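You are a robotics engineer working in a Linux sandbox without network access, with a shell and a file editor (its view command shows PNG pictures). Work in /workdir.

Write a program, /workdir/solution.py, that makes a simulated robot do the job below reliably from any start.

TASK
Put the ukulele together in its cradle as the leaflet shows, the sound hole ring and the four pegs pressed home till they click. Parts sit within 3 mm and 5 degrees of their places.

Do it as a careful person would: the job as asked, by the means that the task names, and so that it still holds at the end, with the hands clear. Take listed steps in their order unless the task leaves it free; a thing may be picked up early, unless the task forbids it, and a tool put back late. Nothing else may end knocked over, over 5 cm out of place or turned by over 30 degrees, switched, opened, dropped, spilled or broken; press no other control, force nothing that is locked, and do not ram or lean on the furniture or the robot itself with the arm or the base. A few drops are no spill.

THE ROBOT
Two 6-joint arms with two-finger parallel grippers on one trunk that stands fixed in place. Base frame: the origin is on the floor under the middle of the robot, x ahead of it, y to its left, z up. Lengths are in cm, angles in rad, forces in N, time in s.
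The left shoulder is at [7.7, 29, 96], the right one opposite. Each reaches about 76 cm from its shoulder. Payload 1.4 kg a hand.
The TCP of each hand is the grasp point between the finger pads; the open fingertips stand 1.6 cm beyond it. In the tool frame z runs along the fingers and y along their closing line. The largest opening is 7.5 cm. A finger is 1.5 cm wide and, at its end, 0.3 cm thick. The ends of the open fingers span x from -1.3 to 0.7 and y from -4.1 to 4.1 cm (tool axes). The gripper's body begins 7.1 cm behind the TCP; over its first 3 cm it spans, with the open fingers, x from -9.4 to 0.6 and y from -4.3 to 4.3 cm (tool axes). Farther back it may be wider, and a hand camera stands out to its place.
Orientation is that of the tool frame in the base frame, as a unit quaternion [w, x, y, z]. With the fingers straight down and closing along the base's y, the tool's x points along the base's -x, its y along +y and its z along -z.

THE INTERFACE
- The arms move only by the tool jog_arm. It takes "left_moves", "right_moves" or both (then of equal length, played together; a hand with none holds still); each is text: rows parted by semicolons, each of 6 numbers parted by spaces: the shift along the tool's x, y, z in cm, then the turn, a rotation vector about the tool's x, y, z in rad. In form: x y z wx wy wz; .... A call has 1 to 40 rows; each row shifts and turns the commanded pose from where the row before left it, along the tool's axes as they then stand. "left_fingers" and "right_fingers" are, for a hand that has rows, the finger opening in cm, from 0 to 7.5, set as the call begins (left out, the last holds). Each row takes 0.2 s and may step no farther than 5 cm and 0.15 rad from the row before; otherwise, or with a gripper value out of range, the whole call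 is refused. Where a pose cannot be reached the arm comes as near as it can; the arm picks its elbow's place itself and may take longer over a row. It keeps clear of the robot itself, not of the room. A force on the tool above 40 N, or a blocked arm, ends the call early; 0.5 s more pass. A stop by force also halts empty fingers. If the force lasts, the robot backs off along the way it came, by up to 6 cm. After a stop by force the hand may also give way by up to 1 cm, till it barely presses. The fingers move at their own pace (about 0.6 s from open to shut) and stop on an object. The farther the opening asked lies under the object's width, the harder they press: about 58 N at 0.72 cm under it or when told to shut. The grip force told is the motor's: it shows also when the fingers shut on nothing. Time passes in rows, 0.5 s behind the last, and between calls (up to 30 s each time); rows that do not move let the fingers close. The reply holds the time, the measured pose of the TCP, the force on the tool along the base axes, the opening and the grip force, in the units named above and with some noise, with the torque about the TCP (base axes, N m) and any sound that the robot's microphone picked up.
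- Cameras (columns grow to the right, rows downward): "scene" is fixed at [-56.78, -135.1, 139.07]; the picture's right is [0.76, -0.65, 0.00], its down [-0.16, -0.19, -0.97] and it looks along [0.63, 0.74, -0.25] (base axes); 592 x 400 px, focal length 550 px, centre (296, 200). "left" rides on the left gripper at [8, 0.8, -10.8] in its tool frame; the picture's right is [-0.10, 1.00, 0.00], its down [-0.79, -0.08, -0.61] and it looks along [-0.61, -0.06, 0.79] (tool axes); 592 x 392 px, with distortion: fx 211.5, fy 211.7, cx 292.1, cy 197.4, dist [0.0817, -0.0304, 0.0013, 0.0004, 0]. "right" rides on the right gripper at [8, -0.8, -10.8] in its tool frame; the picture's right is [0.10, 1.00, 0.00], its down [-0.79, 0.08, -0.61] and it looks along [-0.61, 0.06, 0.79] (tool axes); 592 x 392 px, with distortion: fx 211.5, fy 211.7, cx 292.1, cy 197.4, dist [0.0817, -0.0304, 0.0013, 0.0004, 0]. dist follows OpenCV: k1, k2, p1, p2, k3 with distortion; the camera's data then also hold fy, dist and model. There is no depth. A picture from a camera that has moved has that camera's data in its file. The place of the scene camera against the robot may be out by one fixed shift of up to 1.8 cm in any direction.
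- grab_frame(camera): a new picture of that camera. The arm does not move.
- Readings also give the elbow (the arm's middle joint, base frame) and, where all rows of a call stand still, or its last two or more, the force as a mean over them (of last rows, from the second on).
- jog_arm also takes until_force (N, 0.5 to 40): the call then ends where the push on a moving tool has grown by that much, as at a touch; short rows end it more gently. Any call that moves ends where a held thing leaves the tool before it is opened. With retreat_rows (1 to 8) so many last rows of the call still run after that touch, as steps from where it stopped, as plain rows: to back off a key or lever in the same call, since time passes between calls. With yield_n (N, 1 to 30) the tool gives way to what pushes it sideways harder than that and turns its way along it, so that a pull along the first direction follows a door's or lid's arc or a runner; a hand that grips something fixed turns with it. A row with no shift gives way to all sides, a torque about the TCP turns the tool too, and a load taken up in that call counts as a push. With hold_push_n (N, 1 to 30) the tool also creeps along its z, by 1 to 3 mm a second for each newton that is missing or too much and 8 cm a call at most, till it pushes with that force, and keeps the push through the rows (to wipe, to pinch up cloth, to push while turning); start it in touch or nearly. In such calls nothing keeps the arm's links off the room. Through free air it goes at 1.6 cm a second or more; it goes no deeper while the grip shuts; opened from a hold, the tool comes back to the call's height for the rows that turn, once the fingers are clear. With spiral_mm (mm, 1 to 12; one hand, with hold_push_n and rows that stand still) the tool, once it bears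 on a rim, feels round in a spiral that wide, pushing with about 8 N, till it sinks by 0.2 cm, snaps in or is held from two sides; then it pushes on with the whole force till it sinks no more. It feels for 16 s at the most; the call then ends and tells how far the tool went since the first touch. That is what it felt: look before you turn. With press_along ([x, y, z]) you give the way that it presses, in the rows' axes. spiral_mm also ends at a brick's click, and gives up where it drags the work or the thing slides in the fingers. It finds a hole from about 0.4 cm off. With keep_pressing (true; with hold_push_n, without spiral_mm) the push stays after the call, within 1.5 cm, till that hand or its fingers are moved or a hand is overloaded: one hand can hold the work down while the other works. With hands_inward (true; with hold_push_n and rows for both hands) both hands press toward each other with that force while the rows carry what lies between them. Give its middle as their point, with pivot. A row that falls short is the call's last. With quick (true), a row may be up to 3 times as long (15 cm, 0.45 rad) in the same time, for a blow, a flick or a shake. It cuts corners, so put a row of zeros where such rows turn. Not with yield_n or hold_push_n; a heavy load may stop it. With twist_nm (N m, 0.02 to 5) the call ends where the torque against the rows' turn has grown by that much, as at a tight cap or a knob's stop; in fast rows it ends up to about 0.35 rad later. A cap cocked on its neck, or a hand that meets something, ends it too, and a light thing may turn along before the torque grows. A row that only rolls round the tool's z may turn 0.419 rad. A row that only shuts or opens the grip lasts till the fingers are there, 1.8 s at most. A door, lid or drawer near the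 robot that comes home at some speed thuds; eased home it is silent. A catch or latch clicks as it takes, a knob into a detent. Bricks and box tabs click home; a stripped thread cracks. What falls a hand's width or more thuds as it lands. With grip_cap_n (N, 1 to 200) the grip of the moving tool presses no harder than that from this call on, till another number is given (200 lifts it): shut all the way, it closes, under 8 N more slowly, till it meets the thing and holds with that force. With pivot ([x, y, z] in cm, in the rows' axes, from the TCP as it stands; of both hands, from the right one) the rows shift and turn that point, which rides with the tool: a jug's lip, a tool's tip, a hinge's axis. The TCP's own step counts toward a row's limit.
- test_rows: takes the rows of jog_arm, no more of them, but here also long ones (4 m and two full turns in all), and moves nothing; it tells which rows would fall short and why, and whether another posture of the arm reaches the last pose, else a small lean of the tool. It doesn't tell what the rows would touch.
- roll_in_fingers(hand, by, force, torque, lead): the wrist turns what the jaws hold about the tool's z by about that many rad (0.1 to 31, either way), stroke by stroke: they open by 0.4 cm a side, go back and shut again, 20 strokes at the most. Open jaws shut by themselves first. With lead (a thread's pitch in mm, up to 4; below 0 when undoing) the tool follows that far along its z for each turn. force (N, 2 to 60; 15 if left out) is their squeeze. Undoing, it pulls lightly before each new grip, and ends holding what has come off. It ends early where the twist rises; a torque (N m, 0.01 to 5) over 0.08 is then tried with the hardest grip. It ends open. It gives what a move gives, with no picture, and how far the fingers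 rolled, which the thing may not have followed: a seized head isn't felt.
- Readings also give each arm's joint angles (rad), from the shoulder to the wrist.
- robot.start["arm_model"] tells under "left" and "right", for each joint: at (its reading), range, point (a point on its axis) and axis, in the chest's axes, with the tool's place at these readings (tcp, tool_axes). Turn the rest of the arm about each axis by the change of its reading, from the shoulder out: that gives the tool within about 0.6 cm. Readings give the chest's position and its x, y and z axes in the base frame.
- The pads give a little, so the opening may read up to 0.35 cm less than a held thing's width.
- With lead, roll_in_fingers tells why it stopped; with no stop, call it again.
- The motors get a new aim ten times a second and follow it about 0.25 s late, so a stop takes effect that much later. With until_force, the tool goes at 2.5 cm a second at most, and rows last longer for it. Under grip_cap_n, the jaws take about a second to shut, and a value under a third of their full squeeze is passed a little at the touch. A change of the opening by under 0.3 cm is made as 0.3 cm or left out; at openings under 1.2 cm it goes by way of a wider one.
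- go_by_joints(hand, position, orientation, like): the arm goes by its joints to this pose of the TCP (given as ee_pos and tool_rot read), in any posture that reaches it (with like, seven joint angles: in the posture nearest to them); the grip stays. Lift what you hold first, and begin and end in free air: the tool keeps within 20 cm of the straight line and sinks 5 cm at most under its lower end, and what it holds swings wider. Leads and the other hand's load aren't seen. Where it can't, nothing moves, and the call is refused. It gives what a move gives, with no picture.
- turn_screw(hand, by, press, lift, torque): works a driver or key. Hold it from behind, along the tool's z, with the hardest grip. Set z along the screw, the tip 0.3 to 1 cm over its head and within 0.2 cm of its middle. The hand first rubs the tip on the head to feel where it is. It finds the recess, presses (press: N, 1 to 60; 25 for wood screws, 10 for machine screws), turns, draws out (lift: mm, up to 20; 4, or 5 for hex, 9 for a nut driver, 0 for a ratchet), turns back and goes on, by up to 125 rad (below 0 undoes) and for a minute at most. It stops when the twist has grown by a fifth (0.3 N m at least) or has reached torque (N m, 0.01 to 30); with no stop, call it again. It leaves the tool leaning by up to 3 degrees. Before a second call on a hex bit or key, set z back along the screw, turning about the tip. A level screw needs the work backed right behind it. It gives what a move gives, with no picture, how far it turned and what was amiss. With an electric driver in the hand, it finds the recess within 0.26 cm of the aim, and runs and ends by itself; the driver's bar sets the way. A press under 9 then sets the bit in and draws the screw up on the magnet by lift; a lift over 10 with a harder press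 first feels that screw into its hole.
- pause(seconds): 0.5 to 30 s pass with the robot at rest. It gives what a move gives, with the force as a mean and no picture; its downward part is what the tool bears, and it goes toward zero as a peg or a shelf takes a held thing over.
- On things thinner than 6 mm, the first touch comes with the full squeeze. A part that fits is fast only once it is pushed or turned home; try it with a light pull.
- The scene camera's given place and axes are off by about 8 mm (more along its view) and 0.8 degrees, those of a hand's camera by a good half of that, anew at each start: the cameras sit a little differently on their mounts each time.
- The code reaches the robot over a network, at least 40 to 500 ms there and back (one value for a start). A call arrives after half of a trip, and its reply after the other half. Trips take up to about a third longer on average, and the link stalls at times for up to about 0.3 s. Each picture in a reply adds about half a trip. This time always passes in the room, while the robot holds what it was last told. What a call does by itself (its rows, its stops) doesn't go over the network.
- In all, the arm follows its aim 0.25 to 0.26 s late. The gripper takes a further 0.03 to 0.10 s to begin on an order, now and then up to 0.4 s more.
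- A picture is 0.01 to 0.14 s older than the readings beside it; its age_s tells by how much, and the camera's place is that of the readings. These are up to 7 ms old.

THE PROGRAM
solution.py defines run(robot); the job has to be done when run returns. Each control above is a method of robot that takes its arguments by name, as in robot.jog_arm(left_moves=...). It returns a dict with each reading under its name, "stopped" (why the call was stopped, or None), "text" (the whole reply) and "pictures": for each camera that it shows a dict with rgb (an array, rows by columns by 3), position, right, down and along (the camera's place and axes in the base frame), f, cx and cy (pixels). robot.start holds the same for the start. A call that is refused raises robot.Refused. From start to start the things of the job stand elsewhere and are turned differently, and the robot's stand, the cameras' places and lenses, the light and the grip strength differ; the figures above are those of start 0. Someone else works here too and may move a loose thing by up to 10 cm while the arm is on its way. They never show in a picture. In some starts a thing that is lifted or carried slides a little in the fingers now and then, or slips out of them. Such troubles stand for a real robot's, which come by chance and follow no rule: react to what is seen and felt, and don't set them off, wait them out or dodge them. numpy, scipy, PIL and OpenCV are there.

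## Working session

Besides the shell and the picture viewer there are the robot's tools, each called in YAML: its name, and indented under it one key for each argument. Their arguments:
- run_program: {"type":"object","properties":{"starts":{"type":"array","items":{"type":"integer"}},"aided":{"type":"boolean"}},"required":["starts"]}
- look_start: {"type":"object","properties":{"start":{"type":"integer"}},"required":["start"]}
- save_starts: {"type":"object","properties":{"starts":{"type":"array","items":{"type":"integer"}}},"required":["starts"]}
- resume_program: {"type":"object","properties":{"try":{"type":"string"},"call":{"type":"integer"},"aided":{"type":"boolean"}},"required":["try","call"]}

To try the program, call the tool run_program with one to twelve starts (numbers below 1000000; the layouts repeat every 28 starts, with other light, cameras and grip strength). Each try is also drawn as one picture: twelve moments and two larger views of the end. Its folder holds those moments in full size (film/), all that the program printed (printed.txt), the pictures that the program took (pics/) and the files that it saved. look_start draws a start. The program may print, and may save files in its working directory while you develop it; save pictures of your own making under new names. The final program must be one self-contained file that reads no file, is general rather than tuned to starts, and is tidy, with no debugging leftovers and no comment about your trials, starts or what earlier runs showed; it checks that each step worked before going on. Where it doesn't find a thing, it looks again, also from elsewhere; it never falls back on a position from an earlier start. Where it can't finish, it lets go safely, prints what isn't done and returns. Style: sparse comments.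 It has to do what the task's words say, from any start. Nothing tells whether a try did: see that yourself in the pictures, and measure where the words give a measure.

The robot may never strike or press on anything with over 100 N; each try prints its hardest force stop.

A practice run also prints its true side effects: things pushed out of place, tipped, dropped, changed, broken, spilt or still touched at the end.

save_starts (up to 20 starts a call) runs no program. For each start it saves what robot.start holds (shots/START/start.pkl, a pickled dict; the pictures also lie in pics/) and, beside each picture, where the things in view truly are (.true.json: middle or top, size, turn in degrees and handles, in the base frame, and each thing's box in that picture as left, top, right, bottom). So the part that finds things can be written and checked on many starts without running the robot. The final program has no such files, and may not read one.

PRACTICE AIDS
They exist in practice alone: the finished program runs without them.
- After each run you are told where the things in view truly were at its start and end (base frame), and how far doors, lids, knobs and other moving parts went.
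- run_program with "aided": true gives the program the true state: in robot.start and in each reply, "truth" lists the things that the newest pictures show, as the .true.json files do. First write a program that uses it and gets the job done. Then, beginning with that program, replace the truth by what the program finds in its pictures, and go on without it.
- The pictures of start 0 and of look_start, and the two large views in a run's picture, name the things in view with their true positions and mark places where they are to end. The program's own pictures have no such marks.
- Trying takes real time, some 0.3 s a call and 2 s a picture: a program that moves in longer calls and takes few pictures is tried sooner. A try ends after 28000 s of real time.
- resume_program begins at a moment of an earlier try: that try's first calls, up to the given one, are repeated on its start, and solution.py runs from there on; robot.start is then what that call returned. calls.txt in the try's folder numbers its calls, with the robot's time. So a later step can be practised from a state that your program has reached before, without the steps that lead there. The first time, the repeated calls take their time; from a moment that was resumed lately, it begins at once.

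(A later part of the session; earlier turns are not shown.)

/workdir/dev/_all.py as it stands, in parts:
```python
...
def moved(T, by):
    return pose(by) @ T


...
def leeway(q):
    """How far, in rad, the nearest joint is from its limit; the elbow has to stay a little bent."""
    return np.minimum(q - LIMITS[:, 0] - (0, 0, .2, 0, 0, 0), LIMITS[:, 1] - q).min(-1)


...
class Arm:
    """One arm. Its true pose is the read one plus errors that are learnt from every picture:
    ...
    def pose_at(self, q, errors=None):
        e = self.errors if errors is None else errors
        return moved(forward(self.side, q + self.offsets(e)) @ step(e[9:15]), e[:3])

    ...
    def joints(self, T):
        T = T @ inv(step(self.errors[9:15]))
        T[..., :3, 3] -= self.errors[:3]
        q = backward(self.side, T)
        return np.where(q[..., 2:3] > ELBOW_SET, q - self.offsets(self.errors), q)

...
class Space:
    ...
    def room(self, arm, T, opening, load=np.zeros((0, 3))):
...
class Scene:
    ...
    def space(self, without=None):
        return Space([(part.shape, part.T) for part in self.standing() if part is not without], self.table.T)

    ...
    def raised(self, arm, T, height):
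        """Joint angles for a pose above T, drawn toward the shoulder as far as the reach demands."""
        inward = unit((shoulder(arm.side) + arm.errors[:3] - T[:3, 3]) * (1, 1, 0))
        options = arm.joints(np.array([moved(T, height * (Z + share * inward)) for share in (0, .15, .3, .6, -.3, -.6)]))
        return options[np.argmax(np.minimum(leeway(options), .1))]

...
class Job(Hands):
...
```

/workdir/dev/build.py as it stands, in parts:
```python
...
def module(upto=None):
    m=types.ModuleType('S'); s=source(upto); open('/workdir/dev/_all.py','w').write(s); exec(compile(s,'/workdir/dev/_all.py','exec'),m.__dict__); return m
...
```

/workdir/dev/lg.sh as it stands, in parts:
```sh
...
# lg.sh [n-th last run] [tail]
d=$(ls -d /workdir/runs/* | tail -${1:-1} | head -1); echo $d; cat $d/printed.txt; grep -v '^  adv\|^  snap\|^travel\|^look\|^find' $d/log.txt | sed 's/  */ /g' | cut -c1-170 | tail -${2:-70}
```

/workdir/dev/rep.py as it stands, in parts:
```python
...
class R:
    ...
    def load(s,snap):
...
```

```bash
cd /workdir/dev; export PYTHONPATH=.:$PYTHONPATH; cat > /tmp/t1.py <<'E'
import pickle,numpy as np,build
S=build.module()
np.set_printoptions(precision=2,suppress=True,linewidth=200)
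D=pickle.load(open('/workdir/runs/042_start20/dumps.pkl','rb')); d=D[-1]
ck=pickle.load(open('/workdir/runs/042_start20/ck14.pkl','rb'))
S.Arm.__init__=lambda s,r,n:vars(s).update(ck['arms'][n=='right'],robot=r,held=None)
job=S.Job(None)
for q,(T,cov,found,riding,flat,seat) in zip(job.parts+[job.body],d['parts']):
    q.T,q.cov,q.found,q.riding,q.flat=T,cov,found and not riding,False,flat
arm=job.arms[1]
T=S.moved(d['T'],(.8-5.38)*S.X)
print(T, arm.errors[:3])
q=arm.joints(T); print(q,S.leeway(q))
sp=job.space()
for up in (0,3,6,10,15):
    q=job.raised(arm,T,up); print(up,q,S.leeway(q),sp.room(arm,S.moved(arm.pose_at(q),-1.2*S.Z)[None],3.1))
E
python /tmp/t1.py
```

```text
[[ -0.71  -0.03   0.7  -14.61]
 [  0.     1.     0.04 -33.43]
 [ -0.71   0.03  -0.71   6.25]
 [  0.     0.     0.     1.  ]] [-45.74 -16.17 -74.8 ]
[ 0.51 -0.02  2.8  -0.37  1.94  0.52] 0.25627017176013966
0 [ 0.51 -0.02  2.8  -0.37  1.94  0.52] 0.25627017176013966 [0]
3 [ 0.51 -0.17  2.74 -0.16  1.94  0.52] 0.3123445275974994 [0]
6 [ 0.51 -0.29  2.67  0.03  1.94  0.52] 0.38557601133029973 [0]
10 [ 0.51 -0.38  2.55  0.24  1.94  0.52] 0.5035218596623263 [0]
15 [ 0.51 -0.44  2.38  0.47  1.94  0.52] 0.6553093315003201 [0]
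```

```bash
cd /workdir/dev; for s in 20 6; do echo == $s; awk '/^ROUTE nut.*True/{f=1} f{print} /^RELEASED nut/{if(f)exit}' /workdir/runs/042_start$s/log.txt | sed 's/  */ /g; s/\[ /[/g; s/, /,/g' | grep -v 'settle\|snap\|^look\|travel' | cut -c1-175 | awk '/^ adv/{a=$0;next} {if(a)print a; a=""; print}' | head -75; done
```

```text
== 20
ROUTE nut 0.01 right lean/tilt [0.00 0.00] [-0.04 0.00 2.33] [-14.94 -3.97 0.55] True
 adv -0.15 0.35 0.00 [-0.23 -0.23 -0.00] [-15.22 -4.15 0.97] [0.62 0.15 0.32] T[48.2,-14.3,78.7] y-96.0 t0
gripped nut 0.51 0.37 [0.05 -0.03 -0.07 -0.10 0.07 -0.30]
 held [0.04 0.02 0.01 0.29 -0.66 0.04] [-14.79 -3.82 3.26] [0.65 0.96] T[35.8,9.7,78.2] y-126.0 t2 T[48.2,-14.3,78.7] y-96.0 t0
 held [-0.00 0.01 -0.02 0.27 -0.12 0.13] [-0.00 -30.09 8.82] [0.85 0.57] T[47.8,-18.0,83.8] y-96.0 t1 T[48.2,-14.3,78.7] y-96.0 t0
 held [0.01 0.01 -0.01 0.23 -0.17 0.09] [-0.09 -30.24 7.13] [0.05 0.22] T[47.7,-18.2,82.1] y-97.0 t1 T[48.2,-14.3,78.7] y-96.0 t0
 adv 0.29 0.20 0.62 [0.08 -0.01 0.00] [0.01 -30.65 5.28] [-0.08 -0.23 0.06] T[47.7,-18.7,80.9] y-96.0 t7 T[48.2,-14.3,78.5] y-96.0 t1
 wip 0.84 0.14 [0.10 -0.00 0.17] [0.04 -30.67 5.46] [0.04 -0.19 -0.00] T[47.7,-18.7,81.0] y-96.0 t7 T[48.2,-14.3,78.6] y-96.0 t0
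 wip 0.49 0 [-0.00 -0.00 0.27] [-0.07 -30.32 5.57] [0.13 -0.16 -0.22] T[47.6,-18.4,81.1] y-96.0 t7 T[48.1,-14.3,78.7] y-96.0 t0
 wip 0.40 0.06 [0.07 -0.00 0.30] [0.01 -30.24 5.60] [0.17 -0.07 -0.29] T[47.7,-18.3,81.1] y-96.0 t7 T[48.1,-14.3,78.7] y-96.0 t0
 wip 0.24 0.05 [0.11 -0.00 0.31] [0.04 -30.08 5.61] [0.02 -0.20 0.10] T[47.8,-18.1,81.1] y-96.0 t7 T[48.1,-14.3,78.7] y-96.0 t0
 wip 0.21 0.18 [0.03 -0.00 0.29] [-0.03 -30.05 5.59] [0.05 -0.01 0.08] T[47.7,-18.1,81.1] y-96.0 t7 T[48.1,-14.3,78.7] y-96.0 t0
 wip 0.15 0.26 [0.04 -0.00 0.29] [-0.02 -29.99 5.59] [-0.05 -0.05 0.03] T[47.7,-18.1,81.1] y-96.0 t7 T[48.1,-14.3,78.7] y-96.0 t0
 wip 0.13 0.39 [0.08 -0.00 0.19] [0.01 -29.96 5.48] [-0.08 -0.13 -0.00] T[47.8,-18.1,81.0] y-96.0 t7 T[48.1,-14.2,78.7] y-96.0 t1
 wip 0.11 0.53 [0.06 -0.00 0.18] [-0.01 -29.95 5.47] [-0.08 -0.12 0.04] T[47.8,-18.1,81.0] y-96.0 t7 T[48.1,-14.2,78.7] y-96.0 t1
 wip 0.11 0.67 [0.05 -0.00 0.17] [-0.02 -29.94 5.46] [-0.08 -0.10 0.16] T[47.8,-18.1,81.0] y-96.0 t7 T[48.1,-14.2,78.7] y-96.0 t1
 wip 0.05 0.77 [0.04 -0.00 0.17] [-0.02 -29.89 5.46] [0.01 -0.14 0.05] T[47.7,-18.0,81.0] y-96.0 t7 T[48.1,-14.2,78.7] y-96.0 t1
 wip 0.03 0.89 [0.02 -0.00 0.18] [-0.04 -29.86 5.48] [-0.08 -0.07 0.05] T[47.7,-18.0,81.0] y-96.0 t7 T[48.1,-14.2,78.7] y-96.0 t1
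against 0.18 [0.02 0.32 0.00] T[47.7,-18.0,81.0] y-96.0 t7 T[48.1,-14.2,78.7] y-96.0 t1
 twist 0.00 0.23 [0.23 0.05 0.00] T[47.9,-18.2,81.1] y-95.0 t7 T[48.1,-14.2,78.7] y-96.0 t0
 twist 1.50 0.06 [0.30 0.16 0.00] T[47.9,-18.1,80.9] y-96.0 t7 T[48.1,-14.2,78.7] y-96.0 t0
 twist 0.00 0.05 [0.34 0.19 0.00] T[48.0,-18.1,80.8] y-97.0 t7 T[48.1,-14.2,78.7] y-96.0 t0
 twist -1.50 0.14 [0.24 0.11 0.00] T[47.9,-18.1,81.0] y-97.0 t7 T[48.1,-14.2,78.7] y-96.0 t0
 wip 0.39 0.12 [0.26 -0.00 -0.00] [0.19 -30.10 5.30] [0.20 -0.37 -0.37] T[47.9,-18.1,80.8] y-96.0 t7 T[48.1,-14.2,78.7] y-96.0 t0
 wip 0.37 0.26 [0.30 -0.00 0.02] [0.23 -30.12 5.31] [0.02 -0.56 -0.24] T[47.9,-18.2,80.8] y-96.0 t7 T[48.1,-14.2,78.7] y-96.0 t0
 wip 0.28 0.32 [0.07 -0.00 0.09] [0.01 -30.20 5.38] [0.04 -0.09 0.15] T[47.7,-18.2,80.9] y-96.0 t7 T[48.1,-14.3,78.7] y-96.0 t0
 wip 0.24 0.43 [0.05 -0.00 0.10] [-0.02 -30.24 5.40] [-0.06 -0.02 -0.06] T[47.7,-18.2,80.9] y-96.0 t7 T[48.1,-14.3,78.7] y-96.0 t0
 wip 0.18 0.51 [-0.01 -0.00 0.09] [-0.08 -30.31 5.38] [-0.04 -0.04 -0.02] T[47.7,-18.2,80.9] y-96.0 t7 T[48.1,-14.3,78.7] y-96.0 t0
 wip 0.16 0.65 [0.03 -0.00 0.10] [-0.04 -30.32 5.40] [-0.06 -0.16 -0.01] T[47.7,-18.2,80.9] y-96.0 t7 T[48.1,-14.3,78.7] y-96.0 t0
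back 0.10 [0.03 -0.14 -0.00] T[47.7,-18.2,80.9] y-96.0 t7 T[48.1,-14.3,78.7] y-96.0 t0
 held [-0.00 -0.00 -0.01 0.02 0.05 0.04] [0.79 -30.15 6.28] [1.71 0.05] T[48.6,-18.2,81.3] y-96.0 t1 T[48.1,-14.3,78.7] y-96.0 t0
insert nut 0 False 0.41 [0.94 0.02 0.00] T[48.6,-18.2,81.3] y-96.0 t1 T[48.1,-14.3,78.7] y-96.0 t0
 held [0.01 0.01 -0.01 0.18 -0.05 0.07] [-0.08 -30.15 7.08] [0.26 -0.05] T[47.7,-18.1,82.1] y-97.0 t2 T[48.1,-14.3,78.7] y-96.0 t0
 adv 0.12 0.52 0.71 [0.04 0.03 0.00] [-0.09 -30.60 5.14] [-0.13 -0.16 -0.30] T[47.6,-18.7,80.8] y-96.0 t7 T[48.1,-14.3,78.5] y-96.0 t1
 wip 0.71 0.10 [0.03 -0.00 0.17] [-0.10 -30.54 5.49] [0.01 -0.11 -0.11] T[47.6,-18.6,81.1] y-97.0 t7 T[48.1,-14.3,78.6] y-96.0 t0
 wip 0.48 0.02 [-0.00 -0.00 0.22] [-0.13 -30.31 5.54] [-0.11 -0.06 0.21] T[47.6,-18.4,81.1] y-97.0 t7 T[48.1,-14.3,78.7] y-96.0 t0
 wip 0.44 0.12 [-0.05 0.00 0.26] [-0.18 -30.27 5.58] [0.32 -0.05 0.21] T[47.5,-18.3,81.2] y-97.0 t6 T[48.1,-14.3,78.7] y-96.0 t0
 wip 0.27 0.11 [-0.06 0.00 0.27] [-0.19 -30.10 5.59] [0.05 0.08 -0.25] T[47.6,-18.2,81.2] y-96.0 t7 T[48.1,-14.3,78.7] y-96.0 t0
 wip 0.20 0.19 [-0.06 0.00 0.09] [-0.19 -30.03 5.41] [0.11 0.31 0.14] T[47.5,-18.1,81.0] y-97.0 t7 T[48.1,-14.3,78.7] y-96.0 t0
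 wip 0.16 0.29 [-0.06 0.00 0.05] [-0.18 -29.99 5.36] [0.12 0.29 0.07] T[47.5,-18.1,81.0] y-97.0 t7 T[48.1,-14.3,78.7] y-96.0 t0
 wip 0.16 0.44 [-0.06 0.00 -0.04] [-0.19 -29.98 5.28] [0.12 0.23 0.17] T[47.6,-18.1,80.9] y-97.0 t7 T[48.1,-14.2,78.6] y-96.0 t0
 wip 0.15 0.58 [-0.00 0.00 -0.11] [-0.13 -29.98 5.21] [0.05 0.06 -0.02] T[47.6,-18.1,80.8] y-97.0 t7 T[48.1,-14.2,78.7] y-97.0 t0
 wip 0.10 0.69 [0.01 0.00 -0.10] [-0.12 -29.93 5.22] [-0.13 -0.14 0.01] T[47.6,-18.1,80.8] y-97.0 t7 T[48.1,-14.2,78.7] y-97.0 t0
 wip 0.10 0.84 [-0.01 0.00 -0.10] [-0.14 -29.93 5.22] [-0.13 -0.11 0.01] T[47.6,-18.1,80.8] y-97.0 t7 T[48.1,-14.2,78.7] y-97.0 t0
 wip 0.07 0.96 [-0.02 0.00 -0.11] [-0.15 -29.90 5.21] [-0.16 -0.01 -0.06] T[47.6,-18.1,80.8] y-97.0 t7 T[48.1,-14.2,78.7] y-96.0 t0
 wip 0.06 1.09 [-0.02 0.00 -0.11] [-0.15 -29.88 5.21] [-0.14 0.09 -0.06] T[47.6,-18.1,80.8] y-97.0 t7 T[48.1,-14.2,78.7] y-96.0 t0
against -0.11 [-0.02 0.29 0.00] T[47.6,-18.1,80.8] y-97.0 t7 T[48.1,-14.2,78.7] y-96.0 t0
 twist 0.00 -0.15 [-0.04 0.14 -0.00] T[47.6,-18.1,80.8] y-96.0 t7 T[48.1,-14.2,78.7] y-96.0 t0
 twist 1.50 -0.10 [-0.03 0.17 -0.00] T[47.6,-18.1,80.8] y-97.0 t7 T[48.1,-14.2,78.7] y-96.0 t0
 twist 0.00 -0.14 [-0.02 0.14 -0.00] T[47.5,-18.1,80.8] y-98.0 t7 T[48.1,-14.2,78.6] y-97.0 t1
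 twist -1.50 -0.13 [-0.09 0.10 -0.00] T[47.5,-18.1,80.8] y-97.0 t7 T[48.0,-14.2,78.7] y-97.0 t0
 wip 0.35 0.11 [-0.04 0.00 -0.09] [-0.17 -30.12 5.23] [0.08 0.18 0.19] T[47.5,-18.1,80.8] y-97.0 t7 T[48.0,-14.2,78.7] y-97.0 t0
 wip 0.34 0.24 [-0.01 0.00 -0.07] [-0.13 -30.14 5.25] [-0.06 -0.28 0.15] T[47.5,-18.1,80.8] y-97.0 t7 T[48.0,-14.2,78.7] y-97.0 t0
 wip 0.25 0.30 [-0.07 0.00 0.08] [-0.20 -30.23 5.40] [0.16 -0.03 0.09] T[47.5,-18.2,81.0] y-97.0 t7 T[48.0,-14.2,78.7] y-97.0 t0
 wip -0.13 0.07 [0.02 -0.00 0.24] [-0.11 -30.61 5.56] [0.36 0.05 -0.19] T[47.6,-18.6,81.2] y-97.0 t7 T[48.0,-14.3,78.7] y-97.0 t0
back 0.24 [0.02 -0.43 -0.00] T[47.6,-18.6,81.2] y-97.0 t7 T[48.0,-14.3,78.7] y-97.0 t0
 held [-0.01 0.00 -0.01 0.10 0.09 0.08] [-0.25 -30.70 6.06] [-0.40 -0.12] T[47.4,-18.6,81.1] y-97.0 t2 T[48.0,-14.2,78.6] y-97.0 t0
insert nut 1 False 0.20 [-0.01 -0.55 -0.00] T[47.4,-18.6,81.1] y-97.0 t2 T[48.0,-14.2,78.6] y-97.0 t0
 held [0.02 0.01 -0.01 0.18 -0.20 0.12] [-0.24 -30.10 7.30] [0.39 0.28] T[47.5,-18.0,82.3] y-97.0 t2 T[48.0,-14.2,78.7] y-97.0 t0
 adv 0.36 0.60 0.60 [0.06 0.06 0.00] [-0.20 -30.55 5.37] [-0.06 -0.13 -0.10] T[47.5,-18.7,81.0] y-97.0 t6 T[48.0,-14.2,78.6] y-97.0 t0
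 wip 0.78 0.11 [-0.01 0.00 0.10] [-0.27 -30.58 5.41] [0.26 -0.15 -0.08] T[47.4,-18.7,81.0] y-97.0 t6 T[48.0,-14.2,78.6] y-97.0 t0
 wip 0.67 0.15 [0.01 -0.00 0.20] [-0.25 -30.47 5.51] [0.16 -0.13 -0.05] T[47.4,-18.6,81.0] y-97.0 t6 T[48.0,-14.2,78.6] y-97.0 t0
 wip 0.63 0.27 [-0.02 0.00 0.19] [-0.28 -30.44 5.50] [0.07 -0.04 0.01] T[47.4,-18.6,81.0] y-97.0 t6 T[48.0,-14.2,78.6] y-97.0 t0
 wip 0.60 0.38 [-0.02 0.00 0.14] [-0.28 -30.40 5.46] [-0.03 -0.01 0.01] T[47.4,-18.5,81.0] y-97.0 t6 T[48.0,-14.2,78.6] y-97.0 t0
 wip 0.54 0.47 [-0.02 0.00 0.15] [-0.28 -30.34 5.46] [-0.02 0.13 0.09] T[47.4,-18.5,81.0] y-97.0 t6 T[48.0,-14.2,78.6] y-97.0 t0
 wip 0.28 0.37 [0.06 -0.00 0.17] [-0.19 -30.09 5.48] [-0.48 -0.06 0.05] T[47.5,-18.2,81.1] y-97.0 t7 T[48.0,-14.2,78.6] y-97.0 t0
 wip 0.16 0.39 [-0.13 0.00 -0.04] [-0.38 -29.96 5.27] [0.40 0.28 0.11] T[47.4,-18.1,80.8] y-97.0 t6 T[48.0,-14.2,78.6] y-97.0 t0
 wip 0.13 0.51 [-0.11 0.00 -0.07] [-0.37 -29.93 5.25] [0.39 0.27 0.08] T[47.4,-18.1,80.8] y-97.0 t6 T[48.0,-14.2,78.7] y-97.0 t0
 wip 0.07 0.60 [-0.08 0.00 -0.12] [-0.33 -29.87 5.19] [0.13 0.17 -0.29] T[47.4,-18.0,80.8] y-97.0 t6 T[48.0,-14.2,78.6] y-97.0 t1
 wip 0.06 0.74 [-0.08 0.00 -0.21] [-0.34 -29.86 5.10] [0.11 0.12 -0.18] T[47.4,-18.0,80.7] y-97.0 t6 T[48.0,-14.1,78.5] y-97.0 t1
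 wip -0.03 0.80 [-0.13 0.00 -0.21] [-0.38 -29.77 5.10] [-0.16 0.24 -0.17] T[47.4,-18.0,80.7] y-97.0 t6 T[48.0,-14.1,78.5] y-97.0 t1
against -0.21 [-0.12 0.38 -0.00] T[47.4,-18.0,80.7] y-97.0 t6 T[48.0,-14.1,78.5] y-97.0 t1
 twist 0.00 -0.10 [-0.18 0.22 -0.00] T[47.3,-18.0,80.8] y-96.0 t6 T[47.9,-14.1,78.6] y-97.0 t0
 twist 1.50 -0.14 [-0.12 0.32 -0.00] T[47.3,-18.0,80.7] y-97.0 t6 T[47.9,-14.1,78.6] y-97.0 t1
 twist 0.00 -0.18 [-0.18 0.32 -0.00] T[47.3,-18.0,80.7] y-98.0 t7 T[47.9,-14.1,78.5] y-97.0 t1
== 6
ROUTE nut 0.00 right lean/tilt [0.00 0.00] [-0.04 0.00 2.33] [-15.12 -9.92 0.55] True
 adv 0.02 0.24 0.07 [0.05 0.13 -0.00] [-15.10 -9.82 1.14] [-0.14 -0.22 0.01] T[49.1,-19.4,78.7] y-95.0 t0
gripped nut 0.51 0.38 [-0.37 0.11 -0.12 -0.34 -0.69 -0.03]
 held [0.04 -0.01 -0.01 0.03 0.17 0.24] [-15.26 -10.07 3.05] [-0.90 0.07] T[35.1,-1.8,78.0] y-65.0 t3 T[49.1,-19.4,78.7] y-95.0 t0
 held [-0.03 0.00 -0.02 0.09 0.23 0.10] [-0.42 -29.62 8.07] [-1.12 0.51] T[48.0,-22.7,83.1] y-97.0 t3 T[49.1,-19.4,78.7] y-95.0 t0
 held [0.02 -0.00 -0.01 0.01 0.04 0.04] [0.46 -29.94 7.01] [0.11 0.50] T[48.8,-23.1,82.0] y-95.0 t2 T[49.1,-19.4,78.7] y-95.0 t0
 adv 0.26 0.60 0.40 [0.11 0.01 0.00] [0.49 -30.47 5.25] [-0.08 -0.25 -0.18] T[48.7,-23.7,80.9] y-95.0 t6 T[49.1,-19.4,78.5] y-95.0 t1
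 wip 0.82 0.15 [0.06 0.00 0.05] [0.44 -30.50 5.34] [0.09 0.06 0.09] T[48.7,-23.7,81.0] y-95.0 t6 T[49.1,-19.4,78.6] y-95.0 t1
 wip 0.76 0.25 [0.09 0.00 0.06] [0.47 -30.44 5.35] [-0.05 -0.00 0.07] T[48.7,-23.7,80.9] y-95.0 t6 T[49.1,-19.4,78.5] y-95.0 t1
 wip 0.71 0.35 [0.06 0.00 0.07] [0.44 -30.39 5.36] [-0.28 -0.05 -0.18] T[48.7,-23.6,80.9] y-95.0 t6 T[49.1,-19.4,78.5] y-95.0 t1
 wip 0.68 0.47 [0.07 0.00 0.10] [0.44 -30.36 5.39] [-0.27 -0.09 -0.23] T[48.7,-23.6,80.9] y-95.0 t6 T[49.1,-19.4,78.6] y-95.0 t1
 wip 0.62 0.55 [0.04 0.00 0.12] [0.42 -30.30 5.41] [-0.16 -0.08 0.07] T[48.6,-23.6,81.0] y-95.0 t6 T[49.0,-19.4,78.6] y-95.0 t1
 wip 0.52 0.60 [-0.04 -0.00 0.17] [0.34 -30.20 5.46] [-0.14 0.08 -0.05] T[48.6,-23.5,81.0] y-95.0 t6 T[49.0,-19.4,78.6] y-95.0 t1
 wip 0.28 0.51 [-0.10 -0.00 0.23] [0.28 -29.96 5.52] [0.12 0.09 -0.05] T[48.5,-23.2,81.0] y-95.0 t6 T[49.0,-19.4,78.7] y-95.0 t0
 wip 0.29 0.68 [-0.18 -0.00 0.28] [0.19 -29.97 5.57] [0.29 0.34 0.05] T[48.5,-23.2,81.2] y-95.0 t6 T[49.0,-19.4,78.7] y-95.0 t0
 wip 0.27 0.80 [-0.11 -0.00 0.25] [0.26 -29.95 5.54] [0.26 0.19 0.02] T[48.5,-23.2,81.1] y-95.0 t6 T[49.0,-19.4,78.7] y-95.0 t0
 wip 0.25 0.94 [-0.08 -0.00 0.24] [0.29 -29.94 5.53] [0.24 0.13 -0.00] T[48.5,-23.2,81.1] y-95.0 t6 T[49.0,-19.4,78.7] y-95.0 t0
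 wip 0.23 1.07 [-0.08 -0.00 0.23] [0.29 -29.92 5.52] [0.23 0.12 -0.02] T[48.5,-23.2,81.1] y-95.0 t6 T[49.0,-19.4,78.7] y-95.0 t0
against 0.23 [-0.08 0.11 0.00] T[48.5,-23.2,81.1] y-95.0 t6 T[49.0,-19.4,78.7] y-95.0 t0
 twist 0.00 0.12 [-0.03 -0.08 -0.00] T[48.6,-23.3,81.0] y-94.0 t6 T[49.0,-19.4,78.7] y-95.0 t0
 twist 1.50 0.05 [-0.00 0.01 0.00] T[48.6,-23.3,80.9] y-95.0 t6 T[49.0,-19.4,78.7] y-95.0 t0
 twist 0.00 0.03 [-0.01 0.05 0.00] T[48.6,-23.3,80.9] y-96.0 t6 T[49.0,-19.4,78.6] y-95.0 t0
 twist -1.50 0.08 [-0.10 -0.03 -0.00] T[48.6,-23.3,81.0] y-95.0 t6 T[49.0,-19.4,78.6] y-95.0 t0
 wip 0.27 0.15 [0.02 0.00 0.04] [0.40 -30.06 5.33] [-0.03 0.10 -0.27] T[48.7,-23.3,80.9] y-95.0 t7 T[49.0,-19.4,78.6] y-95.0 t0
 wip 0.20 0.23 [0.04 0.00 -0.01] [0.42 -30.13 5.28] [0.09 -0.03 -0.24] T[48.6,-23.4,80.9] y-95.0 t7 T[49.0,-19.4,78.6] y-95.0 t0
 wip 0.17 0.36 [0.05 0.00 -0.02] [0.43 -30.16 5.27] [0.11 -0.04 -0.21] T[48.7,-23.4,80.9] y-95.0 t7 T[49.0,-19.4,78.6] y-95.0 t0
 wip 0.16 0.49 [0.07 0.00 0.03] [0.44 -30.17 5.32] [0.04 -0.11 0.07] T[48.7,-23.4,80.9] y-95.0 t7 T[49.0,-19.4,78.7] y-95.0 t0
 wip 0.13 0.61 [0.04 0.00 0.05] [0.41 -30.20 5.34] [0.03 -0.22 -0.16] T[48.7,-23.4,80.9] y-95.0 t7 T[49.0,-19.5,78.7] y-95.0 t0
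back 0.05 [0.04 -0.17 -0.00] T[48.7,-23.4,80.9] y-95.0 t7 T[49.0,-19.5,78.7] y-95.0 t0
 held [-0.01 0.01 0.00 -0.10 0.33 -0.06] [0.41 -30.18 5.96] [-0.29 0.72] T[48.7,-23.4,81.0] y-95.0 t2 T[49.1,-19.5,78.6] y-95.0 t0
insert nut 0 True 0.08 [0.06 -0.08 0.00] T[48.7,-23.4,81.0] y-95.0 t2 T[49.1,-19.5,78.6] y-95.0 t0
 adv -0.07 0.37 -0.04 [-0.10 -0.05 0.00] [0.24 -30.00 5.40] [-0.31 0.19 -0.05] T[49.1,-19.5,78.7] y-95.0 t0
gripped nut 3.60 3.58 [0.00 0.02 -0.03 -0.07 -0.07 -0.01]
RELEASED nut False T[48.8,-23.4,80.8] y-95.0 t0 T[49.1,-19.5,78.7] y-95.0 t0
```

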